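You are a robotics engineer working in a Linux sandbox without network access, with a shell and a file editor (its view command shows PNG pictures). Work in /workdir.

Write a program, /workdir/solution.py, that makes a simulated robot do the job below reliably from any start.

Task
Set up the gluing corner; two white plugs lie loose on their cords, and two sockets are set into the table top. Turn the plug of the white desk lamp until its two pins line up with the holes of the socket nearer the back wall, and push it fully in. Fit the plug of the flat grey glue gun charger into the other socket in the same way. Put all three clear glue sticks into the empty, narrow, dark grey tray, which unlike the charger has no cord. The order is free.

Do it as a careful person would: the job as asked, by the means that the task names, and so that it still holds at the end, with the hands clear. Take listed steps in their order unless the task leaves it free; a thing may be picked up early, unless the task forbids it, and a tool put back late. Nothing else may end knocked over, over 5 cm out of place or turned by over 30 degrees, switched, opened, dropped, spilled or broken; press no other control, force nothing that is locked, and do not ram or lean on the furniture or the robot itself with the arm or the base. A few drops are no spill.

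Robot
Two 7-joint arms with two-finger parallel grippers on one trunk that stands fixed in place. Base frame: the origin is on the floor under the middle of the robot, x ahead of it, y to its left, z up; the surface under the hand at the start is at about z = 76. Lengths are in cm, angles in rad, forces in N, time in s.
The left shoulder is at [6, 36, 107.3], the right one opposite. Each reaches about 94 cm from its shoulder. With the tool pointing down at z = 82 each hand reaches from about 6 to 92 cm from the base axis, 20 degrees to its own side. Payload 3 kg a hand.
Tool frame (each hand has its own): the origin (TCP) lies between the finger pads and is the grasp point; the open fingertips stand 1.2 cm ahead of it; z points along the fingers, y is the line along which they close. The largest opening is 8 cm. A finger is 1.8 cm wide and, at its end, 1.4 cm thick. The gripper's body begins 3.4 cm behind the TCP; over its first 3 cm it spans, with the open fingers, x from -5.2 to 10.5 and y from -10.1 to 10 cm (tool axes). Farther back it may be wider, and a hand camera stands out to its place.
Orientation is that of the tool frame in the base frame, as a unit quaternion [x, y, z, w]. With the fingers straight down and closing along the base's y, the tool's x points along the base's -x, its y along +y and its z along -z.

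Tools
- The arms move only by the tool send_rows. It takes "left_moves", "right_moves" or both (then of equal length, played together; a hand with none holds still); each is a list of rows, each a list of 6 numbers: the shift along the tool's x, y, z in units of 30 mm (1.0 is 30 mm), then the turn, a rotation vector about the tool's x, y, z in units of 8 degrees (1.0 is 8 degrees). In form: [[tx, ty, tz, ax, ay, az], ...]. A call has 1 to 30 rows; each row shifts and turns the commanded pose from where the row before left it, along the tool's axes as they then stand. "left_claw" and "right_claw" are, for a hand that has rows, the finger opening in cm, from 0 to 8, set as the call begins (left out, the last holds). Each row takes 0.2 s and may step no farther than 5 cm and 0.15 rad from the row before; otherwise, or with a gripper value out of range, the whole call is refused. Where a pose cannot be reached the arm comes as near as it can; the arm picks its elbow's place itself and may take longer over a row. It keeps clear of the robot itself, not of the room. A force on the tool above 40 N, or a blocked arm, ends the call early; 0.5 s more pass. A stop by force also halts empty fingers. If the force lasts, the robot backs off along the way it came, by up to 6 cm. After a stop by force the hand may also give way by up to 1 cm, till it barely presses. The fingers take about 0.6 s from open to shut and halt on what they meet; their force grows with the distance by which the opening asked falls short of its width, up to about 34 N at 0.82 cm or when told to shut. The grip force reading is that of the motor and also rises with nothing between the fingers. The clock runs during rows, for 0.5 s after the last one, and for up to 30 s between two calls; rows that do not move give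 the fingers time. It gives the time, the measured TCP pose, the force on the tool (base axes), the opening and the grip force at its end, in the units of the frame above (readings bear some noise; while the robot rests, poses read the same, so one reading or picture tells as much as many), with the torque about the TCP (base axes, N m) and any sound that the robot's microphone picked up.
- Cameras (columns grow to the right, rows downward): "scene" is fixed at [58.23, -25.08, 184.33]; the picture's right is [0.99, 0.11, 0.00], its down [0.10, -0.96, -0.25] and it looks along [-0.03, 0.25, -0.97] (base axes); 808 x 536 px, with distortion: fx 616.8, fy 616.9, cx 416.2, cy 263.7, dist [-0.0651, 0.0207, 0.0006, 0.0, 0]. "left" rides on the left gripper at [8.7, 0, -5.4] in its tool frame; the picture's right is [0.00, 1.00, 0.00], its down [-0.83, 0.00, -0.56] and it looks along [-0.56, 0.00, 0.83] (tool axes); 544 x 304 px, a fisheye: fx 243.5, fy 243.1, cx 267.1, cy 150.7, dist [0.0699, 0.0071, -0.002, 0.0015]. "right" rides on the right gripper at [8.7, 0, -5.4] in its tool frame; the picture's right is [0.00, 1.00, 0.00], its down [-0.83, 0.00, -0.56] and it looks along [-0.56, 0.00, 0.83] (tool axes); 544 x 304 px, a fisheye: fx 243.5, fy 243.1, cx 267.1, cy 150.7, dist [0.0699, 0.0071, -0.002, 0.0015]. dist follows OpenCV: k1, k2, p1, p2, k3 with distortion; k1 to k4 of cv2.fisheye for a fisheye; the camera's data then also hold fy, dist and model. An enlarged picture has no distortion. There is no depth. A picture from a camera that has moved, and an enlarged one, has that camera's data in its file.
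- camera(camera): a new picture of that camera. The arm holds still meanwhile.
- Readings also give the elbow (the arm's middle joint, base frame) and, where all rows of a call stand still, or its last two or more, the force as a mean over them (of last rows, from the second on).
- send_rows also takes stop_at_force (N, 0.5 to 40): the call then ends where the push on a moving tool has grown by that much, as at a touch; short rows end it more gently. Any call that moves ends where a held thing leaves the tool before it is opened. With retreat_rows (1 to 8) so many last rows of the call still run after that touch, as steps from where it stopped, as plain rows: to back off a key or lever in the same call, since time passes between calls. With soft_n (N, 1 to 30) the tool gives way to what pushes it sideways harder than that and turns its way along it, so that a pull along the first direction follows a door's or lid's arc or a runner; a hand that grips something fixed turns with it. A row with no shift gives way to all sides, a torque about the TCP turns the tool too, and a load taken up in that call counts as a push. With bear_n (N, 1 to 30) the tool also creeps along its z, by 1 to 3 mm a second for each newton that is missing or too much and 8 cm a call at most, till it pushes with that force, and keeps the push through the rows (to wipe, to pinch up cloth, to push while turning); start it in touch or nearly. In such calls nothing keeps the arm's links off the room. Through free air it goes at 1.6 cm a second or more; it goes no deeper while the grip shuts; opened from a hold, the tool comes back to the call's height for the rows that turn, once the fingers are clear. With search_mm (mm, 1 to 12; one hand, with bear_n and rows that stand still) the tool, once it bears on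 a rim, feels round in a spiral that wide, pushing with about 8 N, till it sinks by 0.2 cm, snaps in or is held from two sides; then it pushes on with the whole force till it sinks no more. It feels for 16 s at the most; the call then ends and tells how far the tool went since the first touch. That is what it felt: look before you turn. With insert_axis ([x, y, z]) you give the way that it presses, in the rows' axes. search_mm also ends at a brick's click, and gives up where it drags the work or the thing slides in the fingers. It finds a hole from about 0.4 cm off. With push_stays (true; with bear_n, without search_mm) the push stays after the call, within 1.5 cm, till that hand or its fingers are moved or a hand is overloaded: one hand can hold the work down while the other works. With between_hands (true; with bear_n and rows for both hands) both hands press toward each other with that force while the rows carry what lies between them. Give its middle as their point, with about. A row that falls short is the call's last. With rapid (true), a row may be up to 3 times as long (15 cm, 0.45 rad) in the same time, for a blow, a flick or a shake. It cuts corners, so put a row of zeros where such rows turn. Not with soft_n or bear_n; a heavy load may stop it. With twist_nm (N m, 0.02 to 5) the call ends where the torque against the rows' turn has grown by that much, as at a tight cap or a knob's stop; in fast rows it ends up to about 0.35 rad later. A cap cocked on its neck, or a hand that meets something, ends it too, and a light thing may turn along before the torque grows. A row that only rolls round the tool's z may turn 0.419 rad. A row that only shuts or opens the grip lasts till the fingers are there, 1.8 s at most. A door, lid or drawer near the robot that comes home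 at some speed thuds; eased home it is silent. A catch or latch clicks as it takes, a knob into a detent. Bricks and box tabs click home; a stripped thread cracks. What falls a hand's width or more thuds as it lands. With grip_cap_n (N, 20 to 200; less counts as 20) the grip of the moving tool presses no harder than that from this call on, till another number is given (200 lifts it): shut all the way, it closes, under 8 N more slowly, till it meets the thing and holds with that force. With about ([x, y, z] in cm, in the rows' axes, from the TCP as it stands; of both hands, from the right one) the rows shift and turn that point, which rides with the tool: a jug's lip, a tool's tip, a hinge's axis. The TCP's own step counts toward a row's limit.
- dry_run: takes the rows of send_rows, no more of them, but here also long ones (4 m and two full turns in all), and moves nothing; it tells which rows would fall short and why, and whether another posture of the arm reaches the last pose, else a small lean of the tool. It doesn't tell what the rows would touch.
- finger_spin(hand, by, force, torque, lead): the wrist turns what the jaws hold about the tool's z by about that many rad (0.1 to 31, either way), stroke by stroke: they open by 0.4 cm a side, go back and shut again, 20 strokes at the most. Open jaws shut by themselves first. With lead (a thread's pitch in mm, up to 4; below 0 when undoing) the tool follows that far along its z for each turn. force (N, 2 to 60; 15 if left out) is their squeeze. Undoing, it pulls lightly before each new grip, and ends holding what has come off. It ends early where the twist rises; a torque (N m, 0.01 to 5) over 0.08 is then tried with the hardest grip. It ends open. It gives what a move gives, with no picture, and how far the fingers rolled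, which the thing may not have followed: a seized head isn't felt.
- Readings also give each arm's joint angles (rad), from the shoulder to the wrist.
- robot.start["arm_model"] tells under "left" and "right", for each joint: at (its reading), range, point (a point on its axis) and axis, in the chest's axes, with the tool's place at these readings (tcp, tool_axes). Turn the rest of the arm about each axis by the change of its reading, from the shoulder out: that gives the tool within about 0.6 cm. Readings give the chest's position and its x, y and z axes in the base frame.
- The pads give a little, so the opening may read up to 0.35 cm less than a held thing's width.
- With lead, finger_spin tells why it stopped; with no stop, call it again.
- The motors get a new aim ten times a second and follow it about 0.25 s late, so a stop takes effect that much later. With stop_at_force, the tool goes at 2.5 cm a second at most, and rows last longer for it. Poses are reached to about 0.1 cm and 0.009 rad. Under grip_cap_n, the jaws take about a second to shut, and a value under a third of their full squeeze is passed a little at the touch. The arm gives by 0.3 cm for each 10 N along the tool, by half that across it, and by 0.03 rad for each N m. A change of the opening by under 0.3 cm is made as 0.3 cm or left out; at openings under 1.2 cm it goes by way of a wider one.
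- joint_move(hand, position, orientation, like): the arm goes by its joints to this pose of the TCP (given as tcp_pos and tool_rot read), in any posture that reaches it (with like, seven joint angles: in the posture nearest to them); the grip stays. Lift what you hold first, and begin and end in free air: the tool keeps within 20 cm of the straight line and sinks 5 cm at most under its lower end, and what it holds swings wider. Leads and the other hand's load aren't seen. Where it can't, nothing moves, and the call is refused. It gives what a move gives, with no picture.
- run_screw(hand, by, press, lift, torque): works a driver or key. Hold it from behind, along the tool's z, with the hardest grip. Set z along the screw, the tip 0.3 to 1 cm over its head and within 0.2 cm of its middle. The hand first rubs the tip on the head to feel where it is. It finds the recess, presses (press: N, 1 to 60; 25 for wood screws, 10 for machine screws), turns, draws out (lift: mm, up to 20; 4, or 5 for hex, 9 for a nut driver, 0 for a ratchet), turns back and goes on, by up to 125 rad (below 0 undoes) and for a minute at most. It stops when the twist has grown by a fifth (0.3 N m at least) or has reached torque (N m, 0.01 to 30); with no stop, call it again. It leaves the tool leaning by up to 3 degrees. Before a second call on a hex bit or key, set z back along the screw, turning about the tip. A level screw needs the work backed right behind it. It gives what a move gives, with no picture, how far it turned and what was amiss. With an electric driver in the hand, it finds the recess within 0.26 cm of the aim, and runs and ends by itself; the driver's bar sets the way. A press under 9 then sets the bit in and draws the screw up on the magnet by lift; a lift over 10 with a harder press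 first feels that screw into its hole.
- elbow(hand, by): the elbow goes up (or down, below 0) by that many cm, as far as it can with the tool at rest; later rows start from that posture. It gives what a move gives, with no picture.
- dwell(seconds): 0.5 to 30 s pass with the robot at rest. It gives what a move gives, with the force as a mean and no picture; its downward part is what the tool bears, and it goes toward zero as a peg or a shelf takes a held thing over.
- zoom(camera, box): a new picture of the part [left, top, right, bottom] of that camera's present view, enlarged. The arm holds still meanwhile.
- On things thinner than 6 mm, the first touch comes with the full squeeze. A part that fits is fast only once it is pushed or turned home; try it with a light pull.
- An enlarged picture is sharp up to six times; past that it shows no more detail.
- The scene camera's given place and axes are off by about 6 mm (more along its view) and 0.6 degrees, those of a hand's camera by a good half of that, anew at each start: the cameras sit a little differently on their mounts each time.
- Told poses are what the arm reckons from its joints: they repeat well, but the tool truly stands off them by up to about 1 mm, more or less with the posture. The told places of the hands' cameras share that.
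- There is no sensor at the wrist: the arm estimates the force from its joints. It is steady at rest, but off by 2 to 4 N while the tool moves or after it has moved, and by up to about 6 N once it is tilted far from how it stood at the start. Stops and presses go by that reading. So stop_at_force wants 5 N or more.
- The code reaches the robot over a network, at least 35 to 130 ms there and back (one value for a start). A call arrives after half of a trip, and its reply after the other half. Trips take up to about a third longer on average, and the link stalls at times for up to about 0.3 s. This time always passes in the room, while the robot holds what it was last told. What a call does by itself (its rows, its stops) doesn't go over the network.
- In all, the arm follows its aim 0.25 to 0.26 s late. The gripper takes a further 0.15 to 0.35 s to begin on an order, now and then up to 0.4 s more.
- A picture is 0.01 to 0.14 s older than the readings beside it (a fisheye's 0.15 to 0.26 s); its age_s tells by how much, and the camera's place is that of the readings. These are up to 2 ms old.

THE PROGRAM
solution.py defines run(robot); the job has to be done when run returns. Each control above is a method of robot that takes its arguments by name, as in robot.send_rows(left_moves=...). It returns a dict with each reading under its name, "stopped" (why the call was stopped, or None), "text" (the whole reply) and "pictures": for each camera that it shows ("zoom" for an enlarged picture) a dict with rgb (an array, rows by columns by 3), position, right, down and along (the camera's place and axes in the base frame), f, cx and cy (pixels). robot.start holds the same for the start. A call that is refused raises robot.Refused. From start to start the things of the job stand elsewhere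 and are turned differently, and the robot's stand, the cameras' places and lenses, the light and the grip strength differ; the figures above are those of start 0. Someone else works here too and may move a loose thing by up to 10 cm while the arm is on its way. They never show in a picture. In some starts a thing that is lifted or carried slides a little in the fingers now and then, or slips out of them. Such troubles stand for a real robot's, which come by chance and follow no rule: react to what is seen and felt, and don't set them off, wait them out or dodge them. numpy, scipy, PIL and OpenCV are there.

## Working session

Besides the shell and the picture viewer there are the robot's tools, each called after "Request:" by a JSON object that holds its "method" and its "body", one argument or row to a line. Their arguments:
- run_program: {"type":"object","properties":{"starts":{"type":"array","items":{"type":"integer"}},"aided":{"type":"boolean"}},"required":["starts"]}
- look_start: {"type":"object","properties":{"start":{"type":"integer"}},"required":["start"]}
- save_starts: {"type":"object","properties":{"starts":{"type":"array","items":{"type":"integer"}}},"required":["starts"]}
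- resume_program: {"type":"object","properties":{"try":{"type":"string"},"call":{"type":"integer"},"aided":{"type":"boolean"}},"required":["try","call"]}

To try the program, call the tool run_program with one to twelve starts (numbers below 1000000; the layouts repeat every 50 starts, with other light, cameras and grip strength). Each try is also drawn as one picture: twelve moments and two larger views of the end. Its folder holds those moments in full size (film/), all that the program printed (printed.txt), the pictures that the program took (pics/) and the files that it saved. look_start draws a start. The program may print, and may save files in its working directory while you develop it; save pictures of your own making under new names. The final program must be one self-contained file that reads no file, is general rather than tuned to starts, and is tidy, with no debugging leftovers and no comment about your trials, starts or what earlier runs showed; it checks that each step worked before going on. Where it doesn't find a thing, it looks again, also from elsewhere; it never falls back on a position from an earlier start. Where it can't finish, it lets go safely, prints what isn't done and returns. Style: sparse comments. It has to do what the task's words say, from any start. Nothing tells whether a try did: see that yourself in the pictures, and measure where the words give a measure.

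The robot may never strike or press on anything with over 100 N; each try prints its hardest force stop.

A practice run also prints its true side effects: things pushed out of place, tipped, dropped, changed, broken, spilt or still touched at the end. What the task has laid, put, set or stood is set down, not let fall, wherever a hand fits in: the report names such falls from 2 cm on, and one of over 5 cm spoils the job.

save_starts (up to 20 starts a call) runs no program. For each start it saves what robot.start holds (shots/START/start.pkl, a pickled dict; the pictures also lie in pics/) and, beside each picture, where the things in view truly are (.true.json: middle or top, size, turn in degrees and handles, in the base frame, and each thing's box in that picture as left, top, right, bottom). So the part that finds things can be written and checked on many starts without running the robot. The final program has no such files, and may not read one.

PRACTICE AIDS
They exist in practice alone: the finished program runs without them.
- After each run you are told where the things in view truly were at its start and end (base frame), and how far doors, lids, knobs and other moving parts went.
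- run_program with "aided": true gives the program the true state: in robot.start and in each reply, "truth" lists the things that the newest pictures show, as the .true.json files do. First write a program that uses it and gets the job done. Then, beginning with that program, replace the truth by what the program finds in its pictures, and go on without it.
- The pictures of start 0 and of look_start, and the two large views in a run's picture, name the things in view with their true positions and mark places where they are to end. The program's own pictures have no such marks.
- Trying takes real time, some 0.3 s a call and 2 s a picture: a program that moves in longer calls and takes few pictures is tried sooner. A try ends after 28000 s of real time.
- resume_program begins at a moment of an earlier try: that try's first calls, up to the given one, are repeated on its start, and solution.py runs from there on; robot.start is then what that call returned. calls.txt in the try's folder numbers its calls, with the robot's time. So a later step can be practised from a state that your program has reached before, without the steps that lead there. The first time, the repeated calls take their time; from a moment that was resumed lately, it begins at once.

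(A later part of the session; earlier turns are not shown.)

```bash
cd /workdir && cat src/e_find.py
```

```text
# ---------------------------------------------------------------- finding things

SOCKET_SPACING = 19.5
PLATE_HALF = np.array([4.2, 4.2])
PLATE_Z = TABLE_Z + 0.9
HOLES = np.array([[0, -0.95, 0], [0, 0.95, 0]])
TRAY_HALF = np.array([6.5, 3.0, 0.9])
CHARGER_HALF = np.array([5.9, 3.3, 1.05])
CHARGER_RIMS = [((5.9, 3.3), -1.0), ((5.9, 3.3), 0.1), ((4.9, 2.85), 1.05), ((4.55, 2.5), 1.05)]
STICK_HALF, STICK_RADIUS = 5.0, 0.35
# Edges of a finger's black pad, y counted from its gripping face.
PAD_EDGES = np.array([[[0.88, 0.1, 0.93], [0.88, 0.93, 0.93]], [[0.88, 0.93, 0.73], [0.88, 0.93, -0.58]],
                      [[-0.88, 0.1, -0.58], [-0.88, 0.8, -0.58]], [[0.88, 0.8, -0.58], [-0.88, 0.8, -0.58]]])


class Pose:
    def __init__(self, centre, frame, score=0.0):
        self.centre, self.frame, self.score = np.array(centre, float), frame, score

    def world(self, local):
        return self.centre + np.asarray(local, float) @ self.frame.T

    def carrying(self, other):
        return Pose(self.world(other.centre), self.frame @ other.frame, other.score)

    def inverse(self):
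        return Pose(self.local(np.zeros(3)), self.frame.T, self.score)

    def raised(self, height):
        return Pose(self.centre + height * UP, self.frame, self.score)

    def local(self, points):
        return (np.asarray(points, float) - self.centre) @ self.frame

    @property
    def tilt(self):
        return np.arccos(np.clip(self.frame[2, 2], -1, 1))


def rectangle(half, spacing, trim=0.0):
    """Points round a level rectangle, with their outward normals."""
    points, normals = [], []
    for axis, sign in itertools.product((0, 1), (-1, 1)):
        length = half[1 - axis] - trim
        for t in np.linspace(-length, length, int(2 * length / spacing) + 2):
            normals.append(sign * np.eye(3)[axis])
            points.append(normals[-1] * half[axis] + t * np.eye(3)[1 - axis])
    return np.array(points), np.array(normals)


def outline_maps(top, outline, angles, blur, floor, image=None):
    """For each angle, how clearly a light (above 0) or dark shape lies round each pixel."""
    gy, gx = np.gradient(top.blurred(blur, image))
    level = np.hypot(gx, gy) + floor * top.step / blur
    points, normals = outline
    reach = int(norm(points).max() / top.step) + 2
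    maps = []
    for angle in angles:
        turn = yawed(angle - top.angle)
        at = np.rint(points @ turn.T / top.step).astype(int) + reach
        total = 0
        for slope, share in zip((gx, gy), (normals @ turn.T).T):
            kernel = np.zeros((2 * reach + 1,) * 2, np.float32)
            np.add.at(kernel, (at[:, 1], at[:, 0]), -share / len(points))
            total = total + cv2.filter2D(slope / level, -1, kernel, borderType=cv2.BORDER_CONSTANT)
        maps.append(total)
    return np.array(maps)


def filled_maps(top, half, angles, image):
    """For each angle, the mean of an image over an oblong round each pixel."""
    reach = int(norm(half[:2]) / top.step) + 1
    y, x = np.mgrid[-reach:reach + 1, -reach:reach + 1] * top.step
    kernels = [(np.abs(np.dstack([x, y]) @ yawed(angle - top.angle)[:2, :2]) < half[:2]).all(2) for angle in angles]
    return np.array([cv2.filter2D(image.astype(np.float32), -1, kernel / kernel.sum()) for kernel in kernels])


def peaks(top, maps, angles, apart, count):
    """The best places of a stack of score maps, as level poses."""
    best, found = maps.max(0) * top.seen, []
    for _ in range(count):
        row, column = np.unravel_index(best.argmax(), best.shape)
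        if best[row, column] <= 0:
            break
        angle = angles[maps[:, row, column].argmax()]
        found.append(Pose(top.world([column, row]), yawed(angle), best[row, column]))
        cv2.circle(best, (int(column), int(row)), int(apart / top.step), 0, -1)
    return found


def table_candidates(views):
    """Likely places of the pair of sockets, as poses at the far one with x toward the wall."""
    top = TopView(views, [0, 0, PLATE_Z], 0.0, (25, 115), (-105, 75), 0.3)
    angles = np.radians(np.arange(-80, 81, 2.5))
    maps = np.maximum(outline_maps(top, rectangle(PLATE_HALF, top.step, 0.4), angles, 0.3, 0.01), 0)
    maps += np.clip(top.blurred(2.0) - top.blurred(0.7), 0, 0.05) * 3 * (maps > 0.15)
    for k, angle in enumerate(angles):
        shift = heading(angle)[1::-1] * SOCKET_SPACING / top.step
        near = ndimage.shift(maps[k], np.rint(shift), order=0)
        maps[k] = np.sqrt(maps[k] * near)
    return peaks(top, maps, angles, 5.0, 4)


def fit_socket(view, guess, reach):
    """Refines a socket's place by its plate, its ring and its holes."""
    edge_map = EdgeMap(view, guess.centre, 6.5 + reach)
    points, normals = rectangle(PLATE_HALF - 0.05, 0.8, 0.8)
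    points[:, 2] = -0.1
    round_ = heading(np.linspace(0, 2 * np.pi, 16, endpoint=False))
    points = np.concatenate([points, 2.5 * round_, *(hole + 0.28 * round_ for hole in HOLES)])
    tangents = np.cross(UP, np.concatenate([normals, round_, round_, round_]))
    dark = cv2.GaussianBlur(edge_map.grey, (0, 0), 0.7 / edge_map.step)
    dark -= cv2.GaussianBlur(edge_map.grey, (0, 0), 0.15 / edge_map.step)

    def score(x, slack):
        turn, centre = inv(guess.frame @ yawed(x[:, 2])), guess.centre + x[:, None] * [1, 1, 0]
        holes = sample(dark, edge_map.project(centre + HOLES @ turn))
        outline = edge_map.support(centre + points @ turn, tangents @ turn, slack)
        return outline.mean(1) + 0.3 * np.tanh(holes).mean(1)

    line = np.arange(-reach, reach + 0.01, 0.2)
    x = np.array(list(itertools.product(line, line, (-0.04, 0, 0.04))))
    x = x[np.argsort(-score(x, 0.2))[:3]]
    x, _ = climb(lambda x: score(x, 0.1), x, [0.08, 0.08, 0.02])
    x, value = climb(lambda x: score(x, 0), x[:1], [0.03, 0.03, 0.01])
    return Pose(guess.centre + x[0] * [1, 1, 0], guess.frame @ yawed(x[0, 2]), value[0])


def table_view(views, table, z, step, along=(-74, 9), across=(-14, 64)):
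    return TopView(views, [*table.centre[:2], z], bearing(table.frame[:, 0]), along, across, step)


def box_candidates(top, free):
    """Dark, bluish oblongs like the tray and the charger, each with how dark it is inside."""
    angles = np.radians(np.arange(0, 180, 3.0))
    half = (TRAY_HALF + CHARGER_HALF) / 2
    grey, blue = (image - np.median(image[free & top.seen]) for image in (top.grey, top.blurred(0.2, top.blue)))
    tinted = np.clip(blue / 0.05, 0, 1) * np.clip((0.4 - blue) / 0.1, 0, 1)
    maps = -outline_maps(top, rectangle(half, top.step, 0.4), angles, 0.4, 0.06, grey - 3 * np.clip(blue, -0.05, 0.15))
    maps *= filled_maps(top, half - 0.8, angles, tinted) * free
    inside, outside = (rectangle(half + grow, 0.5)[0] for grow in (-1.2, 2.5))
    found = [box for box in peaks(top, maps, angles, 3.0, 5) if box.score > 0.3]
    for box in found:
        box.dark = (np.percentile(sample(grey, top.pixels(box.world(outside))), 65)
                    - np.percentile(sample(grey, top.pixels(box.world(inside))), 30))
    return found


def spot(view, points, size):
    """How much darker than its surroundings the darkest of these places is."""
    blur = size / view.pixel(points.reshape(-1, 3)[0])
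    px = view.project(points)
    return (sample(view.log_grey(3 * blur), px) - sample(view.log_grey(blur), px)).max(-1)


def lamp_candidates(top):
    """The lamp's round foot, x toward its key."""
    round_ = heading(np.linspace(0, 2 * np.pi, 200, endpoint=False))
    maps = outline_maps(top, (7.6 * round_, round_), [0], 0.35, 0.015)
    dark = top.blurred(1.5) - top.blurred(0.5)
    lamps = peaks(top, maps, [0.0], 4.0, 1)
    for lamp in lamps:
        key = np.max([sample(dark, top.pixels(lamp.world(r * round_))) for r in (4.5, 5, 5.5)], 0).argmax()
        lamp.centre, lamp.frame = lamp.centre - 2 * UP, yawed(bearing(round_[key]))
    return lamps


def fit_level(score, guess, reach):
    """Refines a level pose by a score of (centres, frames, slack)."""
    def value(slack):
        return lambda x: score(guess.centre + x[:, None, :3], inv(guess.frame @ yawed(x[:, 3])), slack)

    along, across = (np.arange(-far, far + 0.01, 0.25) for far in reach)
    x = np.array(list(itertools.product(along, across, [0], (-0.06, -0.03, 0, 0.03, 0.06))))
    x = x[np.argsort(-value(0.25)(x))[:6]]
    x, _ = climb(value(0.12), x, [0.12, 0.12, 0, 0.015])
    x, values = climb(value(0), x[:3], [0.05, 0.05, 0, 0.008])
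    return Pose(guess.centre + x[0, :3], guess.frame @ yawed(x[0, 3]), values[0])


def fit_tray(view, guess, reach):
    """Refines the tray's pose; the score is the share of its outline that parts dark from light."""
    points, normals = rectangle(TRAY_HALF, 0.4, 0.6)
    walls_in_sight = dot(guess.local(view.position) - points, normals) > 0
    points[:, 2] = np.where(walls_in_sight, -1, 1) * TRAY_HALF[2]
    grey = view.log_grey(0.06 / view.pixel(guess.centre))

    def score(centres, turns, slack):
        outer, inner = (sample(grey, view.project(centres + (points + at * normals) @ turns))
                        for at in (0.2 + slack, -0.2 - slack))
        return np.clip((outer - inner) / 0.4, 0, 1).mean(1)

    return fit_level(score, guess, reach)


def fit_charger(view, guess):
    """The charger's pose, x toward its cord: the end without the dot. Its two brass contacts score."""
    edge_map = EdgeMap(view, guess.centre, 9.0)
    parts = [rectangle(half, 0.7, 0.6) for half, _ in CHARGER_RIMS]
    points = np.concatenate([part[0] + z * UP for part, (_, z) in zip(parts, CHARGER_RIMS)])
    tangents = np.cross(UP, np.concatenate([part[1] for part in parts]))
    charger = fit_level(lambda centres, turns, slack:
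                        edge_map.support(centres + points @ turns, tangents @ turns, slack).mean(1), guess, (1, 1))
    top = TopView([view], charger.centre, bearing(charger.frame[:, 0]), (-4, 4), (-2, 2), 0.05)
    brass = top.blurred(0.4, top.blue) - top.blurred(0.08, top.blue)
    contacts = np.minimum(brass[20:60, 36:76], 0.06) + np.minimum(brass[20:60, 84:124], 0.06)
    evidence = max(contacts.max() - 3 * np.percentile(np.abs(brass), 85), 0) / 0.12
    near = np.array(list(itertools.product(np.arange(5.1, 5.9, 0.1), np.arange(-0.4, 0.5, 0.1), [0.1])))
    front, back = (spot(view, charger.world(near * [side, 1, 1]), 0.1) for side in (1, -1))
    return Pose(charger.centre, charger.frame @ yawed(np.pi * (front > back)), charger.score + 0.6 * evidence)


# The ways a plug can lie, as its pitch and its roll about the cord.
PLUG_LIES = ([(pitch, 0) for pitch in (-0.75, -0.4, 0, 0.45)]
             + [(0, roll) for roll in (-1.57, -1.05, -0.55, 0.55, 1.05, 1.57, np.pi)])


def plug_candidates(top, free, count):
    angles = np.radians(np.arange(0, 180, 10.0))
    maps = np.maximum(*(outline_maps(top, rectangle(half, top.step, 0.4), angles, 0.2, 0.004) - rarity
                        for half, rarity in ((PLUG_HALF, 0), (PLUG_HALF[::-1], 0.08))))
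    rough = np.abs(top.blurred(0.1) - top.blurred(0.3))
    maps -= np.minimum(8 * top.blurred(0.6, rough), 0.2)
    grey, blue = (top.blurred(0.6, image) - np.median(image[free]) for image in (top.grey, top.blue))
    return peaks(top, maps * (free & (grey > -0.3) & (np.abs(blue) < 0.055)), angles, 3.0, count)


def fit_plug(view, guess, reach, scene, known=None):
    """Finds the pose of a loose plug near a point, upright or fallen.

    A known turn counts where the picture hides the cord's sleeve."""
    edge_map, floor = EdgeMap(view, guess, 4.8 + reach), scene.floor
    for socket in scene.sockets.values():
        edge_map.discount(socket.world(rectangle(PLATE_HALF, 0.2)[0]))

    def pose(x):
        frames = yawed(x[:, 2]) @ rot(x[:, 3:4] * [1, 0, 0]) @ rot(x[:, 4:5] * [0, 1, 0])
        points, height = guess + x[:, :2] @ edge_map.axes[:2], rest_height(frames) + x[:, 5]
        return view.at_height(points, floor(view.at_height(points, TABLE_Z + 0.4 + height)) + height), frames

    def score(shape, slack):
        return lambda x: (shape.match(edge_map, *pose(x), slack) - 0.06 * x[:, 3] ** 2
                          - np.minimum(0.15 * x[:, 4] ** 2, 0.04) - 0.015 * np.log1p((x[:, 5] / 0.25) ** 2)
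                          - (0 if known is None else 0.12 * (np.cos(x[:, 2] - known) < 0.7)))

    line = np.arange(-reach, reach + 0.01, 0.4)
    yaws = np.arange(24) * np.pi / 12
    starts = []
    for lie, quarter in itertools.product(PLUG_LIES, np.split(yaws, 4)):
        x = np.array([(a, b, yaw, *lie, 0) for a in line for b in line for yaw in quarter])
        starts.append(x[score(ROUGH_PLUG, 0.4)(x).argmax()])
    x, _ = climb(score(ROUGH_PLUG, 0.25), starts, [0.2, 0.2, 0.1, 0.2, 0.12, 0.1], 5, 30)
    x, _ = climb(score(ROUGH_PLUG, 0.15), x[:14], [0.1, 0.1, 0.06, 0.1, 0.08, 0.15], 5)
    x, _ = climb(score(FINE_PLUG, 0.08), x[:7], [0.06, 0.06, 0.04, 0.08, 0.08, 0.3], 8)
    x, values = climb(score(FINE_PLUG, 0), x[:3], [0.02, 0.02, 0.015, 0.03, 0.03, 0.15], 8)
    centres, frames = pose(x)
    return Pose(centres[0], frames[0], values[0])


def fit_plugged(view, socket):
    """The pose of a plug whose pins are in a socket's holes, however deep."""
    edge_map = EdgeMap(view, socket.centre + 2 * UP, 5.5)

    def pose(x):
        return socket.world(SEATED + x[:, :3]), socket.frame @ yawed(x[:, 3])

    def score(slack):
        return lambda x: (FINE_PLUG.match(edge_map, *pose(x), slack, PLATE_Z + 0.1) - 0.3 * norm(x[:, :2]) ** 2
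                          - np.abs(x[:, 2] - np.clip(x[:, 2], -0.1, PIN_LENGTH)) - np.cos(x[:, 3]) ** 2)

    x = [(0, 0, height, turn) for height in (0, 0.5, 1.0, 1.5) for turn in (np.pi / 2, -np.pi / 2)]
    x, _ = climb(score(0.12), x, [0.12, 0.12, 0.15, 0.02])
    x, values = climb(score(0), x[:4], [0.04, 0.04, 0.08, 0.01], 8)
    centres, frames = pose(x)
    return Pose(centres[0], frames[0], values[0])


def fit_held_plug(view, tool, guess, floor=-np.inf, felt=None):
    """A plug's pose in the tool frame; the pads leave it free only in their own plane.

    Seen from above, the outline tells little of its pitch: that comes from the guess, or from
    where the pins were felt along the x of a pose."""
    edge_map = EdgeMap(view, tool.world(guess.centre), 4.6, 0.35)
    pinched = guess.frame[:, np.abs(guess.frame[1]).argmax()]
    flush = rot(np.cross(pinched, [0, np.sign(pinched[1]), 0])) @ guess.frame
    from_above = unit(tool.carrying(guess).local(view.position))[2] > 0.8

    def pose(x):
        return guess.centre * [1, 0, 1] + x[:, :3], rot(x[:, 3:]) @ flush

    def score(shape, slack):
        def value(x):
            centres, frames = pose(x)
            doubt = np.log1p((x / [1.5, 0.2, 1.5, 0.06, 0.12 if from_above and not felt else 0.7, 0.06]) ** 2).sum(1)
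            if felt:
                doubt += (felt.local(tool.world(centres + frames @ PIN_ENDS))[:, 0] / 0.25) ** 2
            return shape.match(edge_map, tool.world(centres), tool.frame @ frames, slack, floor) - 0.03 * doubt
        return value

    line = np.arange(-1.5, 1.51, 0.15)
    pitches = np.radians(np.arange(-40, 41, 5))
    x = np.array(list(itertools.product(line, [0], line, [0], pitches, [0])))
    values = score(ROUGH_PLUG, 0.15)(x).reshape(-1, len(pitches))
    x = x.reshape(-1, len(pitches), 6)[values.argmax(0), np.arange(len(pitches))]
    x, _ = climb(score(FINE_PLUG, 0.08), x, [0.08, 0.05, 0.08, 0.03, 0.04, 0.03], 9)
    x, values = climb(score(FINE_PLUG, 0), x[:6], [0.03, 0.02, 0.03, 0.005, 0.02, 0.005], 12, 60, 0.8)
    centres, frames = pose(x)
    return Pose(centres[0], frames[0], values[0])


def faint_marks(top, free):
    """Fine detail of the plain surface, and a mask of where the surface is plain."""
    scaled = np.clip((top.grey - np.median(top.grey[free])) * 100 + 170, 0, 255).astype(np.uint8)
    coarse = cv2.medianBlur(scaled, 2 * int(1.0 / top.step) + 1)
    jump = cv2.morphologyEx(coarse, cv2.MORPH_GRADIENT, np.ones((2 * int(0.2 / top.step) + 1,) * 2))
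    tint = top.blurred(0.15, top.blue)
    plain = free & top.seen & (jump < 11) & (np.abs(scaled - coarse.astype(int)) < 28)
    plain &= ndimage.binary_erosion(np.abs(tint - np.percentile(tint[free], 65)) < 0.08, border_value=1,
                                    iterations=int(0.2 / top.step) + 1)
    parts, _ = ndimage.label(plain)
    plain &= (np.bincount(parts.ravel()) * top.step ** 2 > 15)[parts]
    weight = plain.astype(np.float32)
    fine, wide = (top.blurred(cm, top.grey * weight) / (top.blurred(cm, weight) + 1e-6) for cm in (0.08, 0.35))
    return (fine - wide) * weight, weight


def stick_candidates(top, free, angles, count):
    """Faint straight marks that are as long as a glue stick and end there."""
    fine, weight = faint_marks(top, free)
    if not weight.any():
        return []
    noise = np.median(np.abs(fine[weight > 0]))
    height, width = fine.shape
    size = int(np.hypot(height, width))
    cells = lambda cm: int(round(cm / top.step))
    across = lambda image: cv2.blur(image, (1, cells(0.55) * 2 + 1))
    maps = []
    for angle in angles:
        warp = cv2.getRotationMatrix2D((width / 2, height / 2), np.degrees(angle - top.angle), 1)
        warp[:, 2] += (size - np.array([width, height])) / 2
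        piece, valid = (cv2.blur(cv2.warpAffine(image, warp, (size, size)), (cells(1.0) * 2 + 1, 1))
                        for image in (fine, weight))
        inner, known = ([np.roll(image, cells(at), 1) for at in (-4, -2, 0, 2, 4)] for image in (piece, valid))
        mean, share = sum(inner) / np.maximum(sum(known), 3), across(sum(known) / 5)
        power = across(mean * mean)
        misfit = across(sum((part - mean * w) ** 2 for part, w in zip(inner, known))) / 5
        beyond = sum(np.abs(across(np.roll(piece, cells(at), 1) * mean)) for at in (-6.4, 6.4))
        beside = np.minimum(np.roll(power, cells(1.3), 0), np.roll(power, -cells(1.3), 0))
        value = (power - misfit - beyond) / (power + 2 * beside + noise ** 2 + (power / 0.04) ** 2 + 1e-9)
        value *= power / (cv2.dilate(power, np.ones((cells(2), 1))) + 1e-12) * np.minimum(share + 0.1, 1)
        maps.append(cv2.warpAffine(value, warp, (width, height), flags=cv2.WARP_INVERSE_MAP | 1) * free)
    found = []
    for stick in peaks(top, np.array(maps), angles, 1.2, 4 * count):
        if all(segment_gap(stick, other) > 1.0 for other in found):
            found.append(stick)
    return found[:count]


def segment_gap(a, b):
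    """Mean distance of one stick's middle part from another stick's line."""
    local = b.local(a.world(np.outer((-2, 0, 2), [1, 0, 0])))
    return box_distance(local[:, :2], np.array([STICK_HALF, 0])).mean()


def fit_stick(view, guess):
    """Refines a stick's place; the score tells how crisp and how well bounded its mark is."""
    step = 0.05
    top = TopView([view], guess.centre, bearing(guess.frame[:, 0]), (-9, 9.01), (-3, 3.01), step)
    fine, weight = faint_marks(top, top.seen)
    along, across = np.arange(-180, 181) * step, np.arange(-40, 41) * step

    def strip(image, slope):
        px = np.stack(np.broadcast_arrays(along + 9, across[:, None] + 3 + slope * along), -1)
        return sample(image, px / step)

    def profile(patch, valid, span):
        return (patch * valid)[:, span].sum(1) / (valid[:, span].sum(1) + 10)

    middle, core = np.abs(along) < 4, np.abs(across) < 1.0
    slope = max(np.linspace(-0.08, 0.08, 33),
                key=lambda s: norm(np.diff(profile(strip(fine, s), strip(weight, s), middle))[core[1:]]))
    patch, valid = strip(fine, slope), strip(weight, slope)
    shape = profile(patch, valid, middle)
    crisp = shape - ndimage.gaussian_filter1d(shape, 0.1 / step)
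    energy = ndimage.uniform_filter1d(crisp ** 2, int(0.9 / step))
    offset = across[(ndimage.gaussian_filter1d(energy, 4) * core).argmax()]
    near = np.abs(across - offset) < 0.6
    presence = crisp[near] @ patch[near] / (crisp[near] @ shape[near] + 1e-12)
    evidence = np.clip(presence - 0.5, -0.6, 0.6) * valid[near].mean(0) ** 2
    fit = ndimage.uniform_filter1d(evidence, int(2 * STICK_HALF / step) + 1, mode="constant")
    shift = along[(fit - 0.001 * along ** 2 - (np.abs(along) > 2)).argmax()]
    inside = np.abs(along - shift) < STICK_HALF
    ends = np.abs(np.abs(along - shift) - STICK_HALF - 1.5) < 1.2
    known = valid[near].mean(0) ** 2
    bounded = (evidence[inside].sum() / (known[inside].sum() + 1)
               - (evidence + 0.5 * known)[ends].sum() / (known[ends].sum() + 1))
    floor = np.median(np.abs(crisp[np.abs(across - offset) > 0.9])) + 1e-4
    yellow = strip(np.log((top.rgb[..., 1] + 6) / (top.rgb[..., 2] + 6)), slope)
    sides = [(np.abs(across - offset - s) < 0.3)[:, None] & inside & (valid > 0.9) for s in (-1, 1)]
    border = abs(np.median(yellow[sides[0]]) - np.median(yellow[sides[1]])) if min(map(np.sum, sides)) > 500 else 0
    score = min(crisp[near].std() / floor / 7, shape[near].std() / 0.01, bounded / 0.35, 0.02 / (border + 1e-6), 1)
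    return Pose(guess.world([shift, offset + slope * shift, 0]), guess.frame @ yawed(slope), score)
```

```bash
cd /workdir && cat src/a_geom.py src/d_fit.py; cat dev/ed.py dev/rp.py dev/replay.py dev/sum.sh dev/sl.sh
```

```text
"""Gluing corner: plug in the lamp and the charger, and put the glue sticks into their tray."""

import collections
import contextlib
import copy
import functools
import itertools
import re

import cv2
import numpy as np
from scipy import ndimage, optimize
from scipy.spatial import cKDTree
from scipy.spatial.transform import Rotation

UP = np.array([0.0, 0.0, 1.0])
DOWN_TOOL = np.diag([1.0, -1.0, -1.0])
TABLE_Z = 76.0


# ---------------------------------------------------------------- geometry

def unit(a):
    a = np.asarray(a, float)
    return a / np.maximum(np.linalg.norm(a, axis=-1, keepdims=True), 1e-12)


def norm(a):
    return np.linalg.norm(a, axis=-1)


def dot(a, b):
    return (a * b).sum(-1)


def wrap(angle, period=2 * np.pi):
    return (angle + period / 2) % period - period / 2


def heading(angle):
    return np.stack([np.cos(angle), np.sin(angle), 0 * angle], -1)


def bearing(v):
    return np.arctan2(v[..., 1], v[..., 0])


def rot(v):
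    v = np.asarray(v, float)
    return Rotation.from_rotvec(v.reshape(-1, 3)).as_matrix().reshape(v.shape + (3,))


def rotvec(R):
    return Rotation.from_matrix(R.reshape(-1, 3, 3)).as_rotvec().reshape(R.shape[:-1])


def turned(R, v):
    return (R @ np.asarray(v, float)[..., None])[..., 0]


def inv(R):
    return np.swapaxes(R, -1, -2)


def yawed(angle):
    return rot(np.multiply.outer(angle, UP))


def tool_frame(azimuth, pitch=0.0):
    """Tool x points along azimuth; the fingers lean that way by pitch."""
    return yawed(azimuth) @ rot(np.multiply.outer(pitch, [0, -1.0, 0])) @ DOWN_TOOL


def swing_twist(R):
    """Splits a tool frame into its lean (a level rotation vector) and its azimuth."""
    z = R[..., 2]
    swing = unit(np.cross(-UP, z)) * np.arccos(np.clip(-z[..., 2], -1, 1))[..., None]
    return swing, bearing((rot(-swing) @ R)[..., 0])


def from_swing_twist(swing, azimuth):
    return rot(swing) @ yawed(azimuth) @ DOWN_TOOL


def box_distance(points, half):
    d = np.abs(points) - half
    return norm(np.maximum(d, 0)) + np.minimum(d.max(-1), 0)


# ---------------------------------------------------------------- outline fitting

class EdgeMap:
    """The sharp edges that a picture shows round one place, sorted by direction."""

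    BINS = 16

    def __init__(self, view, centre, radius, unseen=0.0):
        self.eye = view.position
        along = unit(centre - self.eye)
        right = unit(np.cross(view.axes[1], along))
        self.axes = np.array([right, np.cross(along, right), along])
        pixel = view.pixel(centre)
        self.step = max(0.7 * pixel, radius / 150)
        self.half = int(radius / self.step)
        self.focal = norm(centre - self.eye) / self.step
        line = np.arange(-self.half, self.half + 1) * self.step
        px = view.project(centre + line[None, :, None] * right + line[:, None, None] * self.axes[1])
        self.seen = ((px > 3) & (px < view.size - 4)).all(-1)
        self.grey = sample(view.log_grey(0.4 * self.step / pixel), px)
        self.width = max(1.0, 1.1 * pixel / self.step)
        fine, wide = (np.abs([cv2.filter2D(self.grey, -1, self.kernel(k, s * self.width))
                              for k in range(self.BINS)]) for s in (1, 2.2))
        response = np.maximum(fine - 0.8 * wide, 0)
        reach = np.ones((2 * int(2 * self.width) + 1,) * 2)
        noise = np.median(np.abs(fine - wide)[:, self.seen])
        level = cv2.dilate(response.max(0), reach) + 3 * noise + 0.0005
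        self.sharp = np.where(self.seen, (response / level) ** 2, np.float32(unseen))
        self.spreads = {}

    def kernel(self, k, width):
        angle = np.pi * k / self.BINS
        y, x = np.mgrid[-12:13, -12:13]
        across, along = x * np.cos(angle) + y * np.sin(angle), y * np.cos(angle) - x * np.sin(angle)
        kernel = across * np.exp(-0.5 * (across / width) ** 2 - 0.5 * (along / 3.5) ** 2)
        return (kernel / (kernel * across).sum()).astype(np.float32)

    def discount(self, points):
        """Lets the edges through these points, which belong to something else, count for little."""
        mask = np.zeros(self.seen.shape, np.uint8)
        for column, row in np.clip(self.project(points), -99, 9999):
            cv2.circle(mask, (int(column), int(row)), int(0.35 / self.step), 1, -1)
        self.sharp = np.where(mask, np.minimum(self.sharp, 0.2), self.sharp)

    def spread(self, slack):
        if slack not in self.spreads:
            maps = self.sharp
            n = int(slack / self.step)
            if n:
                bowl = -0.7 * (np.arange(-n, n + 1) / (n + 0.5)) ** 2
                maps = ndimage.grey_dilation(maps, structure=bowl[None, None])
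                maps = ndimage.grey_dilation(maps, structure=bowl[None, :, None])
            self.spreads[slack] = maps
        return self.spreads[slack]

    def project(self, points):
        local = (points - self.eye) @ self.axes.T
        return local[..., :2] / local[..., 2:] * self.focal + self.half

    def support(self, points, tangents, slack):
        """How well an edge runs through each point along its tangent, from 0 to 1."""
        px = self.project(points)
        way = self.project(points + 0.05 * tangents) - px
        k = np.rint(np.arctan2(way[..., 0], -way[..., 1]) / np.pi * self.BINS).astype(int) % self.BINS
        maps = self.spread(slack)
        px = np.clip(px, 0, 2 * self.half)
        px[..., 1] += k * maps.shape[1]
        return sample(maps.reshape(-1, maps.shape[2]), px)


def climb(score, starts, spread, rounds=6, tries=40, shrink=0.7):
    """Improves each start by a narrowing random search; returns them, best first, with scores."""
    random = np.random.default_rng(0)
    best = np.array(starts, float, ndmin=2)
    count, size = best.shape
    steps = np.tile(np.diag(np.broadcast_to(spread, size).astype(float)), (count, 1, 1))
    mean, rows, elite = best.copy(), np.arange(count), max(tries // 6, 3)
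    for _ in range(rounds):
        trials = mean[:, None] + random.standard_normal((count, tries, steps.shape[1])) @ steps
        trials[:, 0], trials[:, 1] = best, mean
        values = score(trials.reshape(-1, size)).reshape(count, tries)
        order = np.argsort(-values, axis=1)[:, :elite]
        chosen = trials[rows[:, None], order]
        moved = (chosen - mean[:, None]) * 0.5 / np.sqrt(elite)
        steps = np.linalg.qr(np.concatenate([steps * shrink, moved], 1), mode="r")
        best, mean, top = chosen[:, 0], chosen.mean(1), values[rows, order[:, 0]]
    order = np.argsort(-top)
    return best[order], top[order]


PLUG_HALF = np.array([1.8, 2.0, 1.2])
PLUG_ROUND, PIN_RADIUS = 0.62, 0.21
PIN_LENGTH, PIN_TIPS = 1.9, np.array([[-0.95, 0, -3.1], [0.95, 0, -3.1]])
PIN_ENDS = np.array([0, 0, -2.9])
SEATED = np.array([0, 0, PLUG_HALF[2]])
SLEEVE_END, SLEEVE_RADIUS = np.array([0, -3.35, 0.15]), 0.55


def box_edges(half, counts):
    """Points on a box's edges, each with its direction, outward diagonal and share of length."""
    rows = []
    for axis, count in enumerate(counts):
        for signs in itertools.product((-1, 1), repeat=2):
            out = np.insert(np.array(signs, float), axis, 0)
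            way = np.eye(3)[axis]
            for t in (np.arange(count) + 0.5) / count * 2 - 1:
                rows.append([*(out + t * way) * half, *way, *out, 2 * half[axis] / count])
    rows = np.array(rows)
    return rows[:, :3], rows[:, 3:6], rows[:, 6:9], rows[:, 9]


class PlugShape:
    """Outline of a plug: a rounded box with pins toward -z and the cord's sleeve toward -y."""

    def __init__(self, density):
        core = PLUG_HALF - PLUG_ROUND
        points, ways, outs, lengths = box_edges(core, (density, density, density // 2))
        rows = [(*point, *way, length, PLUG_ROUND) for point, way, length in zip(points, ways, lengths)]
        corners = np.repeat(list(itertools.product((-1, 1), repeat=3)), 3, 0)
        rows += [(*corner * core, *unit(corner * (1 + np.eye(3)[k % 3])), 0.25, PLUG_ROUND)
                 for k, corner in enumerate(corners)]
        self.outs = np.concatenate([outs, corners])
        self.domed = np.arange(len(rows)) >= len(outs)
        count = density // 2 + 1
        for side in (-1, 1):
            rows += [(0, y, SLEEVE_END[2], 0, side, 0, 2.2 / count, SLEEVE_RADIUS) for y in np.linspace(-2.2, -3.2, count)]
            rows += [(x, 0, z, 0, 0, side, 1.6 / count, PIN_RADIUS)
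                     for x in PIN_TIPS[:, 0] for z in np.linspace(-1.45, -2.75, count)]
        rows += [(*(tip + PIN_RADIUS * UP), 0, 0, -1, 0.8, PIN_RADIUS) for tip in PIN_TIPS]
        self.domed = np.r_[self.domed, np.arange(len(self.outs), len(rows)) >= len(rows) - 2]
        rows = np.array(rows)
        self.points, self.ways, self.lengths, self.radii = rows[:, :3], rows[:, 3:6], rows[:, 6], rows[:, 7:]

    def outline(self, eye):
        """Outline points, their weights and their tangents, for eyes given in the plug's frame."""
        sight = unit(eye[:, None] - self.points)
        normal, n = np.cross(self.ways, sight), len(self.outs)
        weight = norm(normal) * self.lengths
        normal = unit(normal)
        normal[:, self.domed] = np.cross(sight[:, self.domed], normal[:, self.domed])
        normal[:, :n] *= np.sign(dot(normal[:, :n], self.outs))[..., None]
        weight[:, :n] *= (normal[:, :n] * self.outs).min(-1) > -1e-6
        points = self.points + self.radii * normal
        planes = (np.multiply.outer((-1, 1), PLUG_HALF - 0.06)[:, None, None] - points[:, n:]) / (sight[:, n:] + 1e-9)
        weight[:, n:] *= np.maximum(planes.min(0).max(-1), 0) > planes.max(0).min(-1)
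        return points, weight, np.cross(normal, sight)

    def match(self, edge_map, centres, frames, slack, floor=-np.inf):
        """How well a picture's edges follow the outline above a floor, for each pose."""
        points, weight, tangents = self.outline(turned(inv(frames), edge_map.eye - centres))
        points = points @ inv(frames) + centres[:, None]
        weight *= points[..., 2] > floor
        return (edge_map.support(points, tangents @ inv(frames), slack) * weight).sum(1) / (weight.sum(1) + 1)


ROUGH_PLUG, FINE_PLUG = PlugShape(4), PlugShape(8)


def rest_height(frames):
    """Height of a plug's middle over the level surface that it rests on."""
    up = frames[..., 2, :]
    body = np.abs(up) @ (PLUG_HALF - PLUG_ROUND) + PLUG_ROUND
    return np.maximum(np.maximum(body, (-up @ PIN_TIPS.T).max(-1)), SLEEVE_RADIUS - up @ SLEEVE_END)


import os; os.chdir('/workdir')
def sub(p,a,b,n=1):
    s=open(p).read(); assert s.count(a)>=1,(p,a); open(p,'w').write(s.replace(a,b) if n==0 else s.replace(a,b,n))
def between(p,a,b,new):
    s=open(p).read(); i=s.index(a); j=s.index(b,i) if b else len(s); open(p,'w').write(s[:i]+new+s[j:])
A,B,C,D,E,F,G,H,I,J=['src/'+n+'.py' for n in 'a_geom b_kin c_cam d_fit e_find f_cord g_robot h_plan i_scene j_job'.split()]
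# helpers to re-plan from a recorded survey
from t_end import *
def job(run,k):
    r=list(records('*'+run,['survey']))[k]; J=Job(FR(truth(r.start)['start'])); J.scene=r.scene
    return J,r.scene,r
def say(pl,S):
    return 'NONE' if not pl else '%.1f p%d o%.1f t%d e%.0f%s'%(pl.cost,np.degrees(np.arcsin(pl.grasp.frame[2,0])),norm(pl.grasp.centre[:2]),np.degrees(pl.goal.turn),pl.goal.ending.cost if pl.goal.ending else -1,(' PIVOT' if pl.goal.facing.any() else '')+(' VIA' if not np.isnan(pl.goal.via[0]) else '')+(' FETCH %s'%S.table.local(pl.goal.centre)[:2].round() if not pl.goal.ending else '')+(' skew %d'%np.degrees(pl.skew) if pl.skew else ''))
import sys,time,pickle,types; sys.path.insert(0,'/workdir/dev')
from data import *
exec(src())
def note(*a): pass
check=dump=note_call=note
np.set_printoptions(precision=2,suppress=True,linewidth=170)
def records(pattern,kinds):
    for run in sorted(glob.glob(f'/workdir/runs/{pattern}')):
        if not os.path.exists(run+'/dump.pkl'): continue
        if not os.path.exists(run+'/keys.json'):
            json.dump({int(cv2.imread(f)[::7,::11].astype(int).sum()):f for f in glob.glob(run+'/pics/*.png')},open(run+'/keys.json','w'))
        keys=json.load(open(run+'/keys.json'))
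        def make(x):
            t,v=x
            if t=='view':
                o=View.__new__(View); vars(o).update(v); o.cache={}; o.file=keys[str(v['key'])]; o.rgb=cv2.imread(o.file)[...,::-1].copy(); return o
            if t=='pose': return Pose(*v)
            if t=='scene':
                o=Scene(make(v['table'])); vars(o).update({k:make(w) for k,w in v.items()}); return o
            if t=='dict': return {k:make(w) for k,w in v.items()}
            if t=='list': return [make(w) for w in v]
            return v
        with open(run+'/dump.pkl','rb') as f:
            while True:
                try: kind,n,tr,things=pickle.load(f)
                except EOFError: break
                if kind in kinds:
                    try: r=types.SimpleNamespace(**make(things))
                    except (KeyError,TypeError): break
                    r.kind,r.n,r.truth,r.run=kind,n,tr or [],os.path.basename(run); r.start=int(run.split('start')[-1]); yield r
def nearest(r,name,p):
    T=[t for t in r.truth if t['name'].endswith(name) and 'centre' in t and t.get('size')]
    return min(T,key=lambda t:norm(np.array(t['centre'])-p)) if T else None
def draw_plug(view,pose,img=None,colour=(0,0,255)):
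    img=view.rgb[...,::-1].copy() if img is None else img
    pts,w=FINE_PLUG.outline(pose.local(view.position)[None])[:2]
    for p in view.project(pose.world(pts[0][w[0]>0])): cv2.circle(img,(int(round(p[0])),int(round(p[1]))),1,colour,-1)
    return img
def sheet(imgs,cols,size=(400,400),out='/workdir/dev/a.png'):
    imgs=[cv2.resize(i,size,interpolation=cv2.INTER_AREA) for i in imgs]; imgs+=[imgs[0]*0]*(-len(imgs)%cols)
    cv2.imwrite(out,np.vstack([np.hstack(imgs[i:i+cols]) for i in range(0,len(imgs),cols)]))
def label(img,text,s=0.8): cv2.putText(img,str(text),(5,int(28*s)),0,s,(0,255,255),2); return img
#!/bin/bash
# sum.sh BATCH: steps and setbacks of each run
for d in /workdir/runs/$1*; do echo "== $(basename $d): $(grep "STEP\|SETBACK\|\] pivot \|passed its limit\|left the tool\|press lean\|searched" $d/log.txt | sed 's/^\[\([0-9]*\) [0-9]*s\] */\1:/; s/STEP //; s/SETBACK /!/; s/stopped:.*limit at \([0-9]*\) N.*/\1N/; s/stopped:.*left the tool.*/SLIP/; s/pivot tilt.*/pivot/; s/press lean.*/press/' | tr '\n' ' ')"; grep -h "Not done\|Giving\|Error" $d/printed.txt; done
#!/bin/bash
# sl.sh RUN : short log
f=$(ls -d /workdir/runs/$1*| head -1)/log.txt
grep "STEP\|SETBACK\|\] plan\|\] tug\|\] pinch\|TRUTH craft\|stopped\|leant\|\] pivoted\|\] pressed\|\] end \|plug seen${2:+\|$2}" $f | grep -v "stopped.*touch\|stopped.*stop_at" | sed 's/      TRUTH craft lamp plug/ T/; s/      TRUTH glue gun charger plug/ Tc/; s/stopped: stopped in//; s/(right hand): the force on the tool//; s/ [0-9]*s\]/]/; s/plan right/plan/' | cut -c1-120
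```

```bash
cd /workdir && sed -n 296,312p src/j_job.py; cat src/g_robot.py; cat dev/dbg.py; ls runs | tail -45 | tr '\n' ' '; cat dev/fs.py dev/t9.py dev/t5.py
```

```text
                arm.go(arm.pose.centre + HOVER * UP, pace=0.5)

    # -- plugs

    def plug_goals(self, endings, plug):
        """The ways for a plug into its socket: upright, a little aslant, or pivoted at the plate's edge first."""
        outward, across, _ = self.scene.table.frame.T
        goals = []
        for ending in endings:
            seat = ending.seat
            turn = ending.turn - wrap(bearing(plug.frame[:, 0]) - bearing(ending.start.frame[:, 0]))
            cost = ending.cost + 6 * sum(max(difference(seat, jam)) < 1.5 for jam in self.jams)

            def pitched(pitch, pins):
                frame = rot(-across * pitch) @ seat.frame
                return Pose(pins - frame @ PIN_ENDS, frame)

# ---------------------------------------------------------------- the robot

class Setback(Exception):
    """A step did not work out; the scene has to be looked at again."""


def waypoint(centre, frame):
    """A tool pose as six numbers: place, lean and azimuth."""
    swing, azimuth = swing_twist(frame)
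    return np.concatenate([centre, swing[..., :2], azimuth[..., None]], -1)


def waypoint_frame(point):
    return from_swing_twist(point[..., 3:] * [1, 1, 0], point[..., 5])


def near_turn(point, other):
    """The same waypoint, its azimuth counted within half a turn of another's."""
    return np.r_[point[:5], other[5] + wrap(point[5] - other[5])]


def step_count(a, b, shift, turn):
    return int(np.ceil(max(norm((b - a)[..., :3]).max() / shift, norm((b - a)[..., 3:]).max() / turn)))


class Rig:
    """Passes calls on to the robot and keeps its latest readings."""

    def __init__(self, robot):
        self.robot, self.state = robot, dict(robot.start)
        self.arms = [Arm(self, "right"), Arm(self, "left")]
        self.overhead = Camera(self, "scene")

    def call(self, name, **arguments):
        try:
            reply = getattr(self.robot, name)(**arguments)
        except self.robot.Refused as refusal:
            raise Setback(f"{name} was refused: {refusal}")
        if "clock" in reply:
            self.state = {key: value for key, value in self.state.items() if "mean" not in key}
            self.state.update(reply)
        note_call(name, arguments, reply)  # dbg
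        return reply


class Camera:
    """Takes pictures and corrects them for the way the camera really sits."""

    def __init__(self, rig, name):
        self.rig, self.name = rig, name
        self.shift, self.turn = np.zeros(3), np.zeros(3)
        self.wide = View(rig.state["pictures"][name])

    def present(self):
        return self.wide.corrected(self.shift, self.turn)

    def picture(self):
        self.wide = View(self.rig.call("camera", camera=self.name)["pictures"][self.name])
        return self.present()

    def enlarge(self, low, high):
        size = self.wide.size
        extent = np.minimum(high - low, size)
        low = np.clip(low, 0, size - extent)
        box = [int(value) for value in (*low, *(low + extent))]
        reply = self.rig.call("zoom", camera=self.name, box=box)
        return View(reply["pictures"]["zoom"]).corrected(self.shift, self.turn)

    def zoom(self, point, radius):
        view = self.present()
        middle = view.project(point)
        if not view.shows(point, -20):
            raise Setback(f"the {self.name} camera does not see the place")
        half = max(radius / norm(point - view.position) * view.focal[0] * 1.1, 45)
        half = half * np.array([1.5 if self.name == "scene" else 1, 1])
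        return self.enlarge(middle - half, middle + half)

    def tiles(self, points, detail):
        """A plain picture, and enlarged ones that cover these points with pixels of about that size."""
        view = self.picture()
        px = view.project(points[view.shows(points, 0)])
        if not len(px):
            return [view]
        side = min(1, detail / view.pixel(points.mean(0))) * view.size
        low, high = px.min(0) - 4, px.max(0) + 4
        counts = np.ceil((high - low) / side).astype(int)
        side = (high - low) / counts
        corners = [low + side * at for at in np.ndindex(*counts)]
        return [view] + [self.enlarge(corner - 5, corner + side + 5) for corner in corners
                         if ((px > corner) & (px < corner + side)).all(1).any()]


class HandCamera(Camera):
    def __init__(self, arm):
        super().__init__(arm.rig, arm.name)
        self.arm, self.calibrated = arm, False
        self.place, self.axes = arm.pose.local(self.wide.position), self.wide.axes @ arm.pose.frame

    def present(self):
        tool = self.arm.pose
        self.wide.position, self.wide.axes = tool.world(self.place), self.axes @ tool.frame.T
        return super().present()

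    def calibrate(self):
        """Finds the camera's mounting error from the edges of the finger pads."""
        if self.calibrated:
            return
        tool, gap = self.arm.pose, self.arm.gap
        view = self.zoom(tool.centre, gap / 2 + 1.8)
        edge_map = EdgeMap(view, tool.centre, gap / 2 + 2.3)
        ends = np.concatenate([(PAD_EDGES + [0, gap / 2, 0]) * [1, side, 1] for side in (-1, 1)])
        share = np.linspace(0.1, 0.9, 6)[:, None, None]
        points = tool.world(ends[:, 0] + share * (ends[:, 1] - ends[:, 0])).reshape(-1, 3)
        tangents = np.tile(unit(ends[:, 1] - ends[:, 0]) @ tool.frame.T, (6, 1))

        def score(x, slack):
            shift, turn = x[:, None, :3] @ view.axes, rot(x[:, 3:] @ view.axes)
            seen_at = (points - view.position - shift) @ turn + view.position
            doubt = norm(x[:, :3] / 0.35) ** 2 + norm(x[:, 3:] / 0.005) ** 2
            return edge_map.support(seen_at, tangents, slack).mean(1) - 0.002 * doubt

        x = np.zeros((5, 6))
        for slack, spread in ((0.2, 0.3), (0.08, 0.1), (0, 0.04)):
            x, values = climb(lambda x: score(x, slack), x, [spread] * 3 + [0.003] * 3, 9, 100)
        note("calibrate", self.name, x[0, :3], np.degrees(x[0, 3:]), values[0])  # dbg
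        if values[0] > 0.4:
            self.shift, self.turn, self.calibrated = x[0, :3], x[0, 3:], True


class Arm:
    def __init__(self, rig, name):
        self.rig, self.name = rig, name
        self.side = 1 if name == "left" else -1
        self.chain = Chain(rig.state["arm_model"][name], np.array(rig.state["chest position"]))
        self.camera = HandCamera(self)
        self.first = {"position": self.reading("tcp_pos").tolist(), "orientation": self.reading("tool_rot").tolist(),
                      "like": self.joints.tolist()}

    def reading(self, key):
        return np.array(self.rig.state[f"{self.name}_{key}"], float)

    @property
    def pose(self):
        return Pose(self.reading("tcp_pos"), Rotation.from_quat(self.reading("tool_rot")).as_matrix())

    @property
    def point(self):
        return waypoint(self.pose.centre, self.pose.frame)

    @property
    def joints(self):
        return self.reading("joint angles")

    @property
    def gap(self):
        return float(self.reading("finger_gap"))

    @property
    def force(self):
        return self.reading("mean force" if f"{self.name}_mean force" in self.rig.state else "ft_force")

    def send(self, rows, claw=None, **options):
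        options[f"{self.name}_moves"] = np.asarray(rows, float).tolist()
        if claw is not None:
            options[f"{self.name}_claw"] = float(claw)
        return self.rig.call("send_rows", **options)

    def grip(self, claw):
        self.send(np.zeros((1, 6)), claw)

    def follow(self, path, claw=None, pace=1.0, **options):
        """Moves through waypoints, the first of which is the present pose; True if it got to the end."""
        points = [path[0]]
        for a, b in zip(path[:-1], path[1:]):
            if norm(b - a) > 1e-4:
                points += list(np.linspace(a, b, step_count(a, b, 4 * pace, 0.13 * pace) + 1)[1:])
        points = np.array(points + points[-1:] * (len(points) == 1))
        while len(points) > 1:
            frames = waypoint_frame(points[:31])
            rows = np.concatenate([turned(inv(frames[:-1]), np.diff(points[:31, :3], axis=0)) / 3,
                                   np.degrees(rotvec(inv(frames[:-1]) @ frames[1:])) / 8], 1)
            reply = self.send(rows, claw, **options)
            if reply["stopped"]:
                return False
            short = re.search(r"out of reach.*?row (\d+)", reply["text"])
            points = points[max(int(short[1]), 1) if short else len(rows):].copy()
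            if short:
                points[0] = near_turn(self.point, points[0])
                if step_count(points[0], points[min(1, len(points) - 1)], 4.9, 0.145) > 1:
                    return False
        return True

    def go(self, centre, frame=None, claw=None, pace=1.0, **options):
        """A short, straight move."""
        goal = waypoint(np.asarray(centre, float), self.pose.frame if frame is None else frame)
        return self.follow([self.point, near_turn(goal, self.point)], claw, pace, **options)

    def unwind(self):
        """Goes back to the arm's first posture, by its joints once the hand is near there."""
        path = np.tile(self.point, (4, 1))
        path[1:, 2], path[2:, :2], path[3, 2] = max(path[0, 2], TRANSIT_Z + 3), self.first["position"][:2], 104
        self.follow(path)
        self.rig.call("joint_move", hand=self.name, **self.first)

    def nudge(self, shift, **options):
        """Shifts the commanded pose, which under load is not the measured one, and rests there."""
        count = int(norm(shift) / 0.3) + 1
        row = np.r_[shift @ self.pose.frame / 3 / count, 0, 0, 0]
        return self.send([row] * count + [np.zeros(6)] * 2, **options)




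import re as _re, time as _time
_S = {"clock": 0, "n": 0, "truth": None, "pic": 0}


def _fmt(x):
    if isinstance(x, np.ndarray): return "[" + " ".join(_fmt(v) for v in x) + "]"
    if isinstance(x, (float, np.floating)): return f"{x:.2f}"
    if isinstance(x, (list, tuple)): return "(" + " ".join(_fmt(v) for v in x) + ")"
    return str(x)


def note(*a):
    with open("log.txt", "a") as f:
        f.write(f"[{_S['n']} {_S['clock']:.0f}s] " + " ".join(_fmt(x) for x in a) + "\n")


def note_call(name, arguments, reply):
    _S["n"] += 1
    _S["clock"] = reply.get("clock", _S["clock"])
    if reply.get("truth"): _S["truth"] = reply["truth"]
    if reply.get("stopped"): note("   stopped:", reply["stopped"][:110])
    for line in reply["text"].split("\n"):
        if name not in ("zoom", "camera") and not line.startswith(("left_", "right_", "chest", "clock", "right joints", "left joints", "stopped in", "stops so far", "hardest press")):
            note("   text:", line[:200])


def check(name, centre, frame=None):
    things = [t for t in _S["truth"] or [] if t["name"].endswith(name) and "centre" in t and t.get("size")]
    if not things: return
    t = min(things, key=lambda t: norm(np.array(t["centre"]) - centre))
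    extra = [] if frame is None else ["yaw err", wrap(np.degrees(bearing(frame[:, 0])) - t["yaw"], 360 if "plug" in name else 180), "tilt", np.degrees(np.arccos(min(frame[2, 2], 1))), "true", t["tilt"]]
    note("      TRUTH", t["name"], "err", centre - t["centre"], "z", t["centre"][2], *extra)


def _plain(x):
    if isinstance(x, View):
        return ("view", {**{k: v for k, v in vars(x).items() if k not in ("rgb", "cache")}, "key": int(x.rgb[::7, ::11].astype(int).sum())})
    if isinstance(x, Pose): return ("pose", (x.centre, x.frame, x.score))
    if isinstance(x, Scene): return ("scene", {k: _plain(v) for k, v in vars(x).items()})
    if isinstance(x, dict): return ("dict", {k: _plain(v) for k, v in x.items()})
    if isinstance(x, (list, tuple)): return ("list", [_plain(v) for v in x])
    return ("raw", x)


def dump(kind, **things):
    import pickle
    with open("dump.pkl", "ab") as f:
        pickle.dump((kind, _S["n"], _S["truth"], _plain(things)), f)
025_start408 025_start410 025_start412 025_start413 025_start414 025_start418 025_start419 025_start424 025_start429 025_start446 025_start447 025_start449 026_start408 027_start309 028_start411 028_start432 029_start432 030_start500 030_start501 031_start302 031_start309 031_start408 031_start418 031_start429 031_start449 032_start449 033_start449 034_start418 035_start309 036_start309 037_start309 038_start309 039_start305 040_start305 041_start356 041_start359 041_start368 041_start370 041_start382 041_start388 041_start391 041_start393 041_start399 042_start305 043_start305 # fs.py cols RUN:index ... : survey top views near the sockets, with reach arcs
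from replay import *
imgs=[]
for a in sys.argv[2:]:
    run,ks=a.split(':'); R=list(records('*'+run,['survey']))
    for k in ks.split(','):
        r=R[int(k)]; S=r.scene; top=table_view(r.views,S.table,78,0.07,(-28,10),(-10,28))
        im=np.clip((top.rgb/np.median(top.rgb)-0.25)*190,0,255).astype(np.uint8)[...,::-1].copy()
        for rad in (85,90): cv2.polylines(im,[np.rint(top.pixels(np.array([6,-36,78])+rad*heading(np.linspace(-1,1,99)))).astype(np.int32)],False,(0,160,0),1)
        P=lambda p:tuple(int(v) for v in top.pixels(p))
        for n,c in zip(PLUGS,((0,0,255),(255,0,0))):
            if n in S.plugs:
                cv2.line(im,P(S.plugs[n].centre),P(S.plugs[n].world([0,-2,0])),c,2)
                for q in S.cords[n][::3]: cv2.circle(im,P(r.views[0].at_height(q,78)),2,c,-1)
        imgs.append(label(im[::-1].copy(),'%d/%d'%(r.start,r.n)))
cols=int(sys.argv[1]); W=min(1560//cols,540); sheet(imgs,cols,(W,W))
from replay import *
from multiprocessing import Pool
def one(a):
    run,n=a; r=[r for r in records(run,['plug']) if r.n==n][0]
    f=fit_plug(r.view,r.plug.centre,1.6,r.scene,bearing(r.plug.frame[:,0])); t=nearest(r,'plug',f.centre)
    im=np.clip((r.view.rgb/np.median(r.view.rgb)-0.25)*190,0,255).astype(np.uint8)[...,::-1].copy()
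    draw_plug(r.view,r.plug,im,(255,0,0)); draw_plug(r.view,f,im)
    return label(im,'%s/%d %.2f t%d/%d'%(run[-3:],n,f.score,np.degrees(f.tilt),t['tilt']),0.6)
L=[(run,r.n) for run in sys.argv[1:] for r in records(run,['plug']) if nearest(r,'plug',r.plug.centre) and norm(nearest(r,'plug',r.plug.centre)['centre']-r.plug.centre)<4 and nearest(r,'plug',r.plug.centre)['tilt']>32]
with Pool(2) as p: sheet(p.map(one,L[:12]),4,(390,390))
from rp import *
import multiprocessing as mp
def glow(S,a,b):
    lamp=S.devices.get('lamp')
    if not lamp: return None
    u,v=np.meshgrid(np.arange(-70,8,2.),np.arange(-8,90,2.))
    pts=S.table.world(np.stack([u,v,0*u],-1)).reshape(-1,3); pts=pts[b.shows(pts)]
    w=1/(1+(norm((pts-lamp.world([5,-25,0]))[:,:2])/35)**2)**2
    d=sample(b.log_grey(2)-a.log_grey(2),b.project(pts))
    near,far=w>np.percentile(w,88),w<np.percentile(w,50)
    dw=np.median(w[near])-np.median(w[far])
    return dw,(np.median(d[near])-np.median(d[far]))/dw
def one(run):
    out=[]; R=list(records(run,['survey']))
    for k,r in enumerate(R[1:]):
        t=nearest(r,'lamp plug',np.zeros(3))
        if not t: continue
        on=t['centre'][2]<77.45 and t['tilt']<5
        g=glow(r.scene,R[0].views[0],r.views[0])
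        out.append((run,k+1,on,t['centre'][2],g))
    return out
if __name__=='__main__':
    runs=[os.path.basename(p) for p in sorted(glob.glob('/workdir/runs/02[0-8]*')+glob.glob('/workdir/runs/031*'))]
    with mp.Pool(2) as p: O=sum(p.map(one,runs),[])
    print('nolamp',{o[0] for o in O if o[4] is None}); O=[o for o in O if o[4]]
    for on in (True,False):
        X=sorted([o for o in O if o[2]==on],key=lambda o:o[4][1]*(1 if on else -1)); print(on,len(X),np.percentile([o[4][1] for o in X],[0,5,50,95,100]),min(o[4][0] for o in X))
        for o in X[:8]: print('  ',o[:4],np.round(o[4],2))
```

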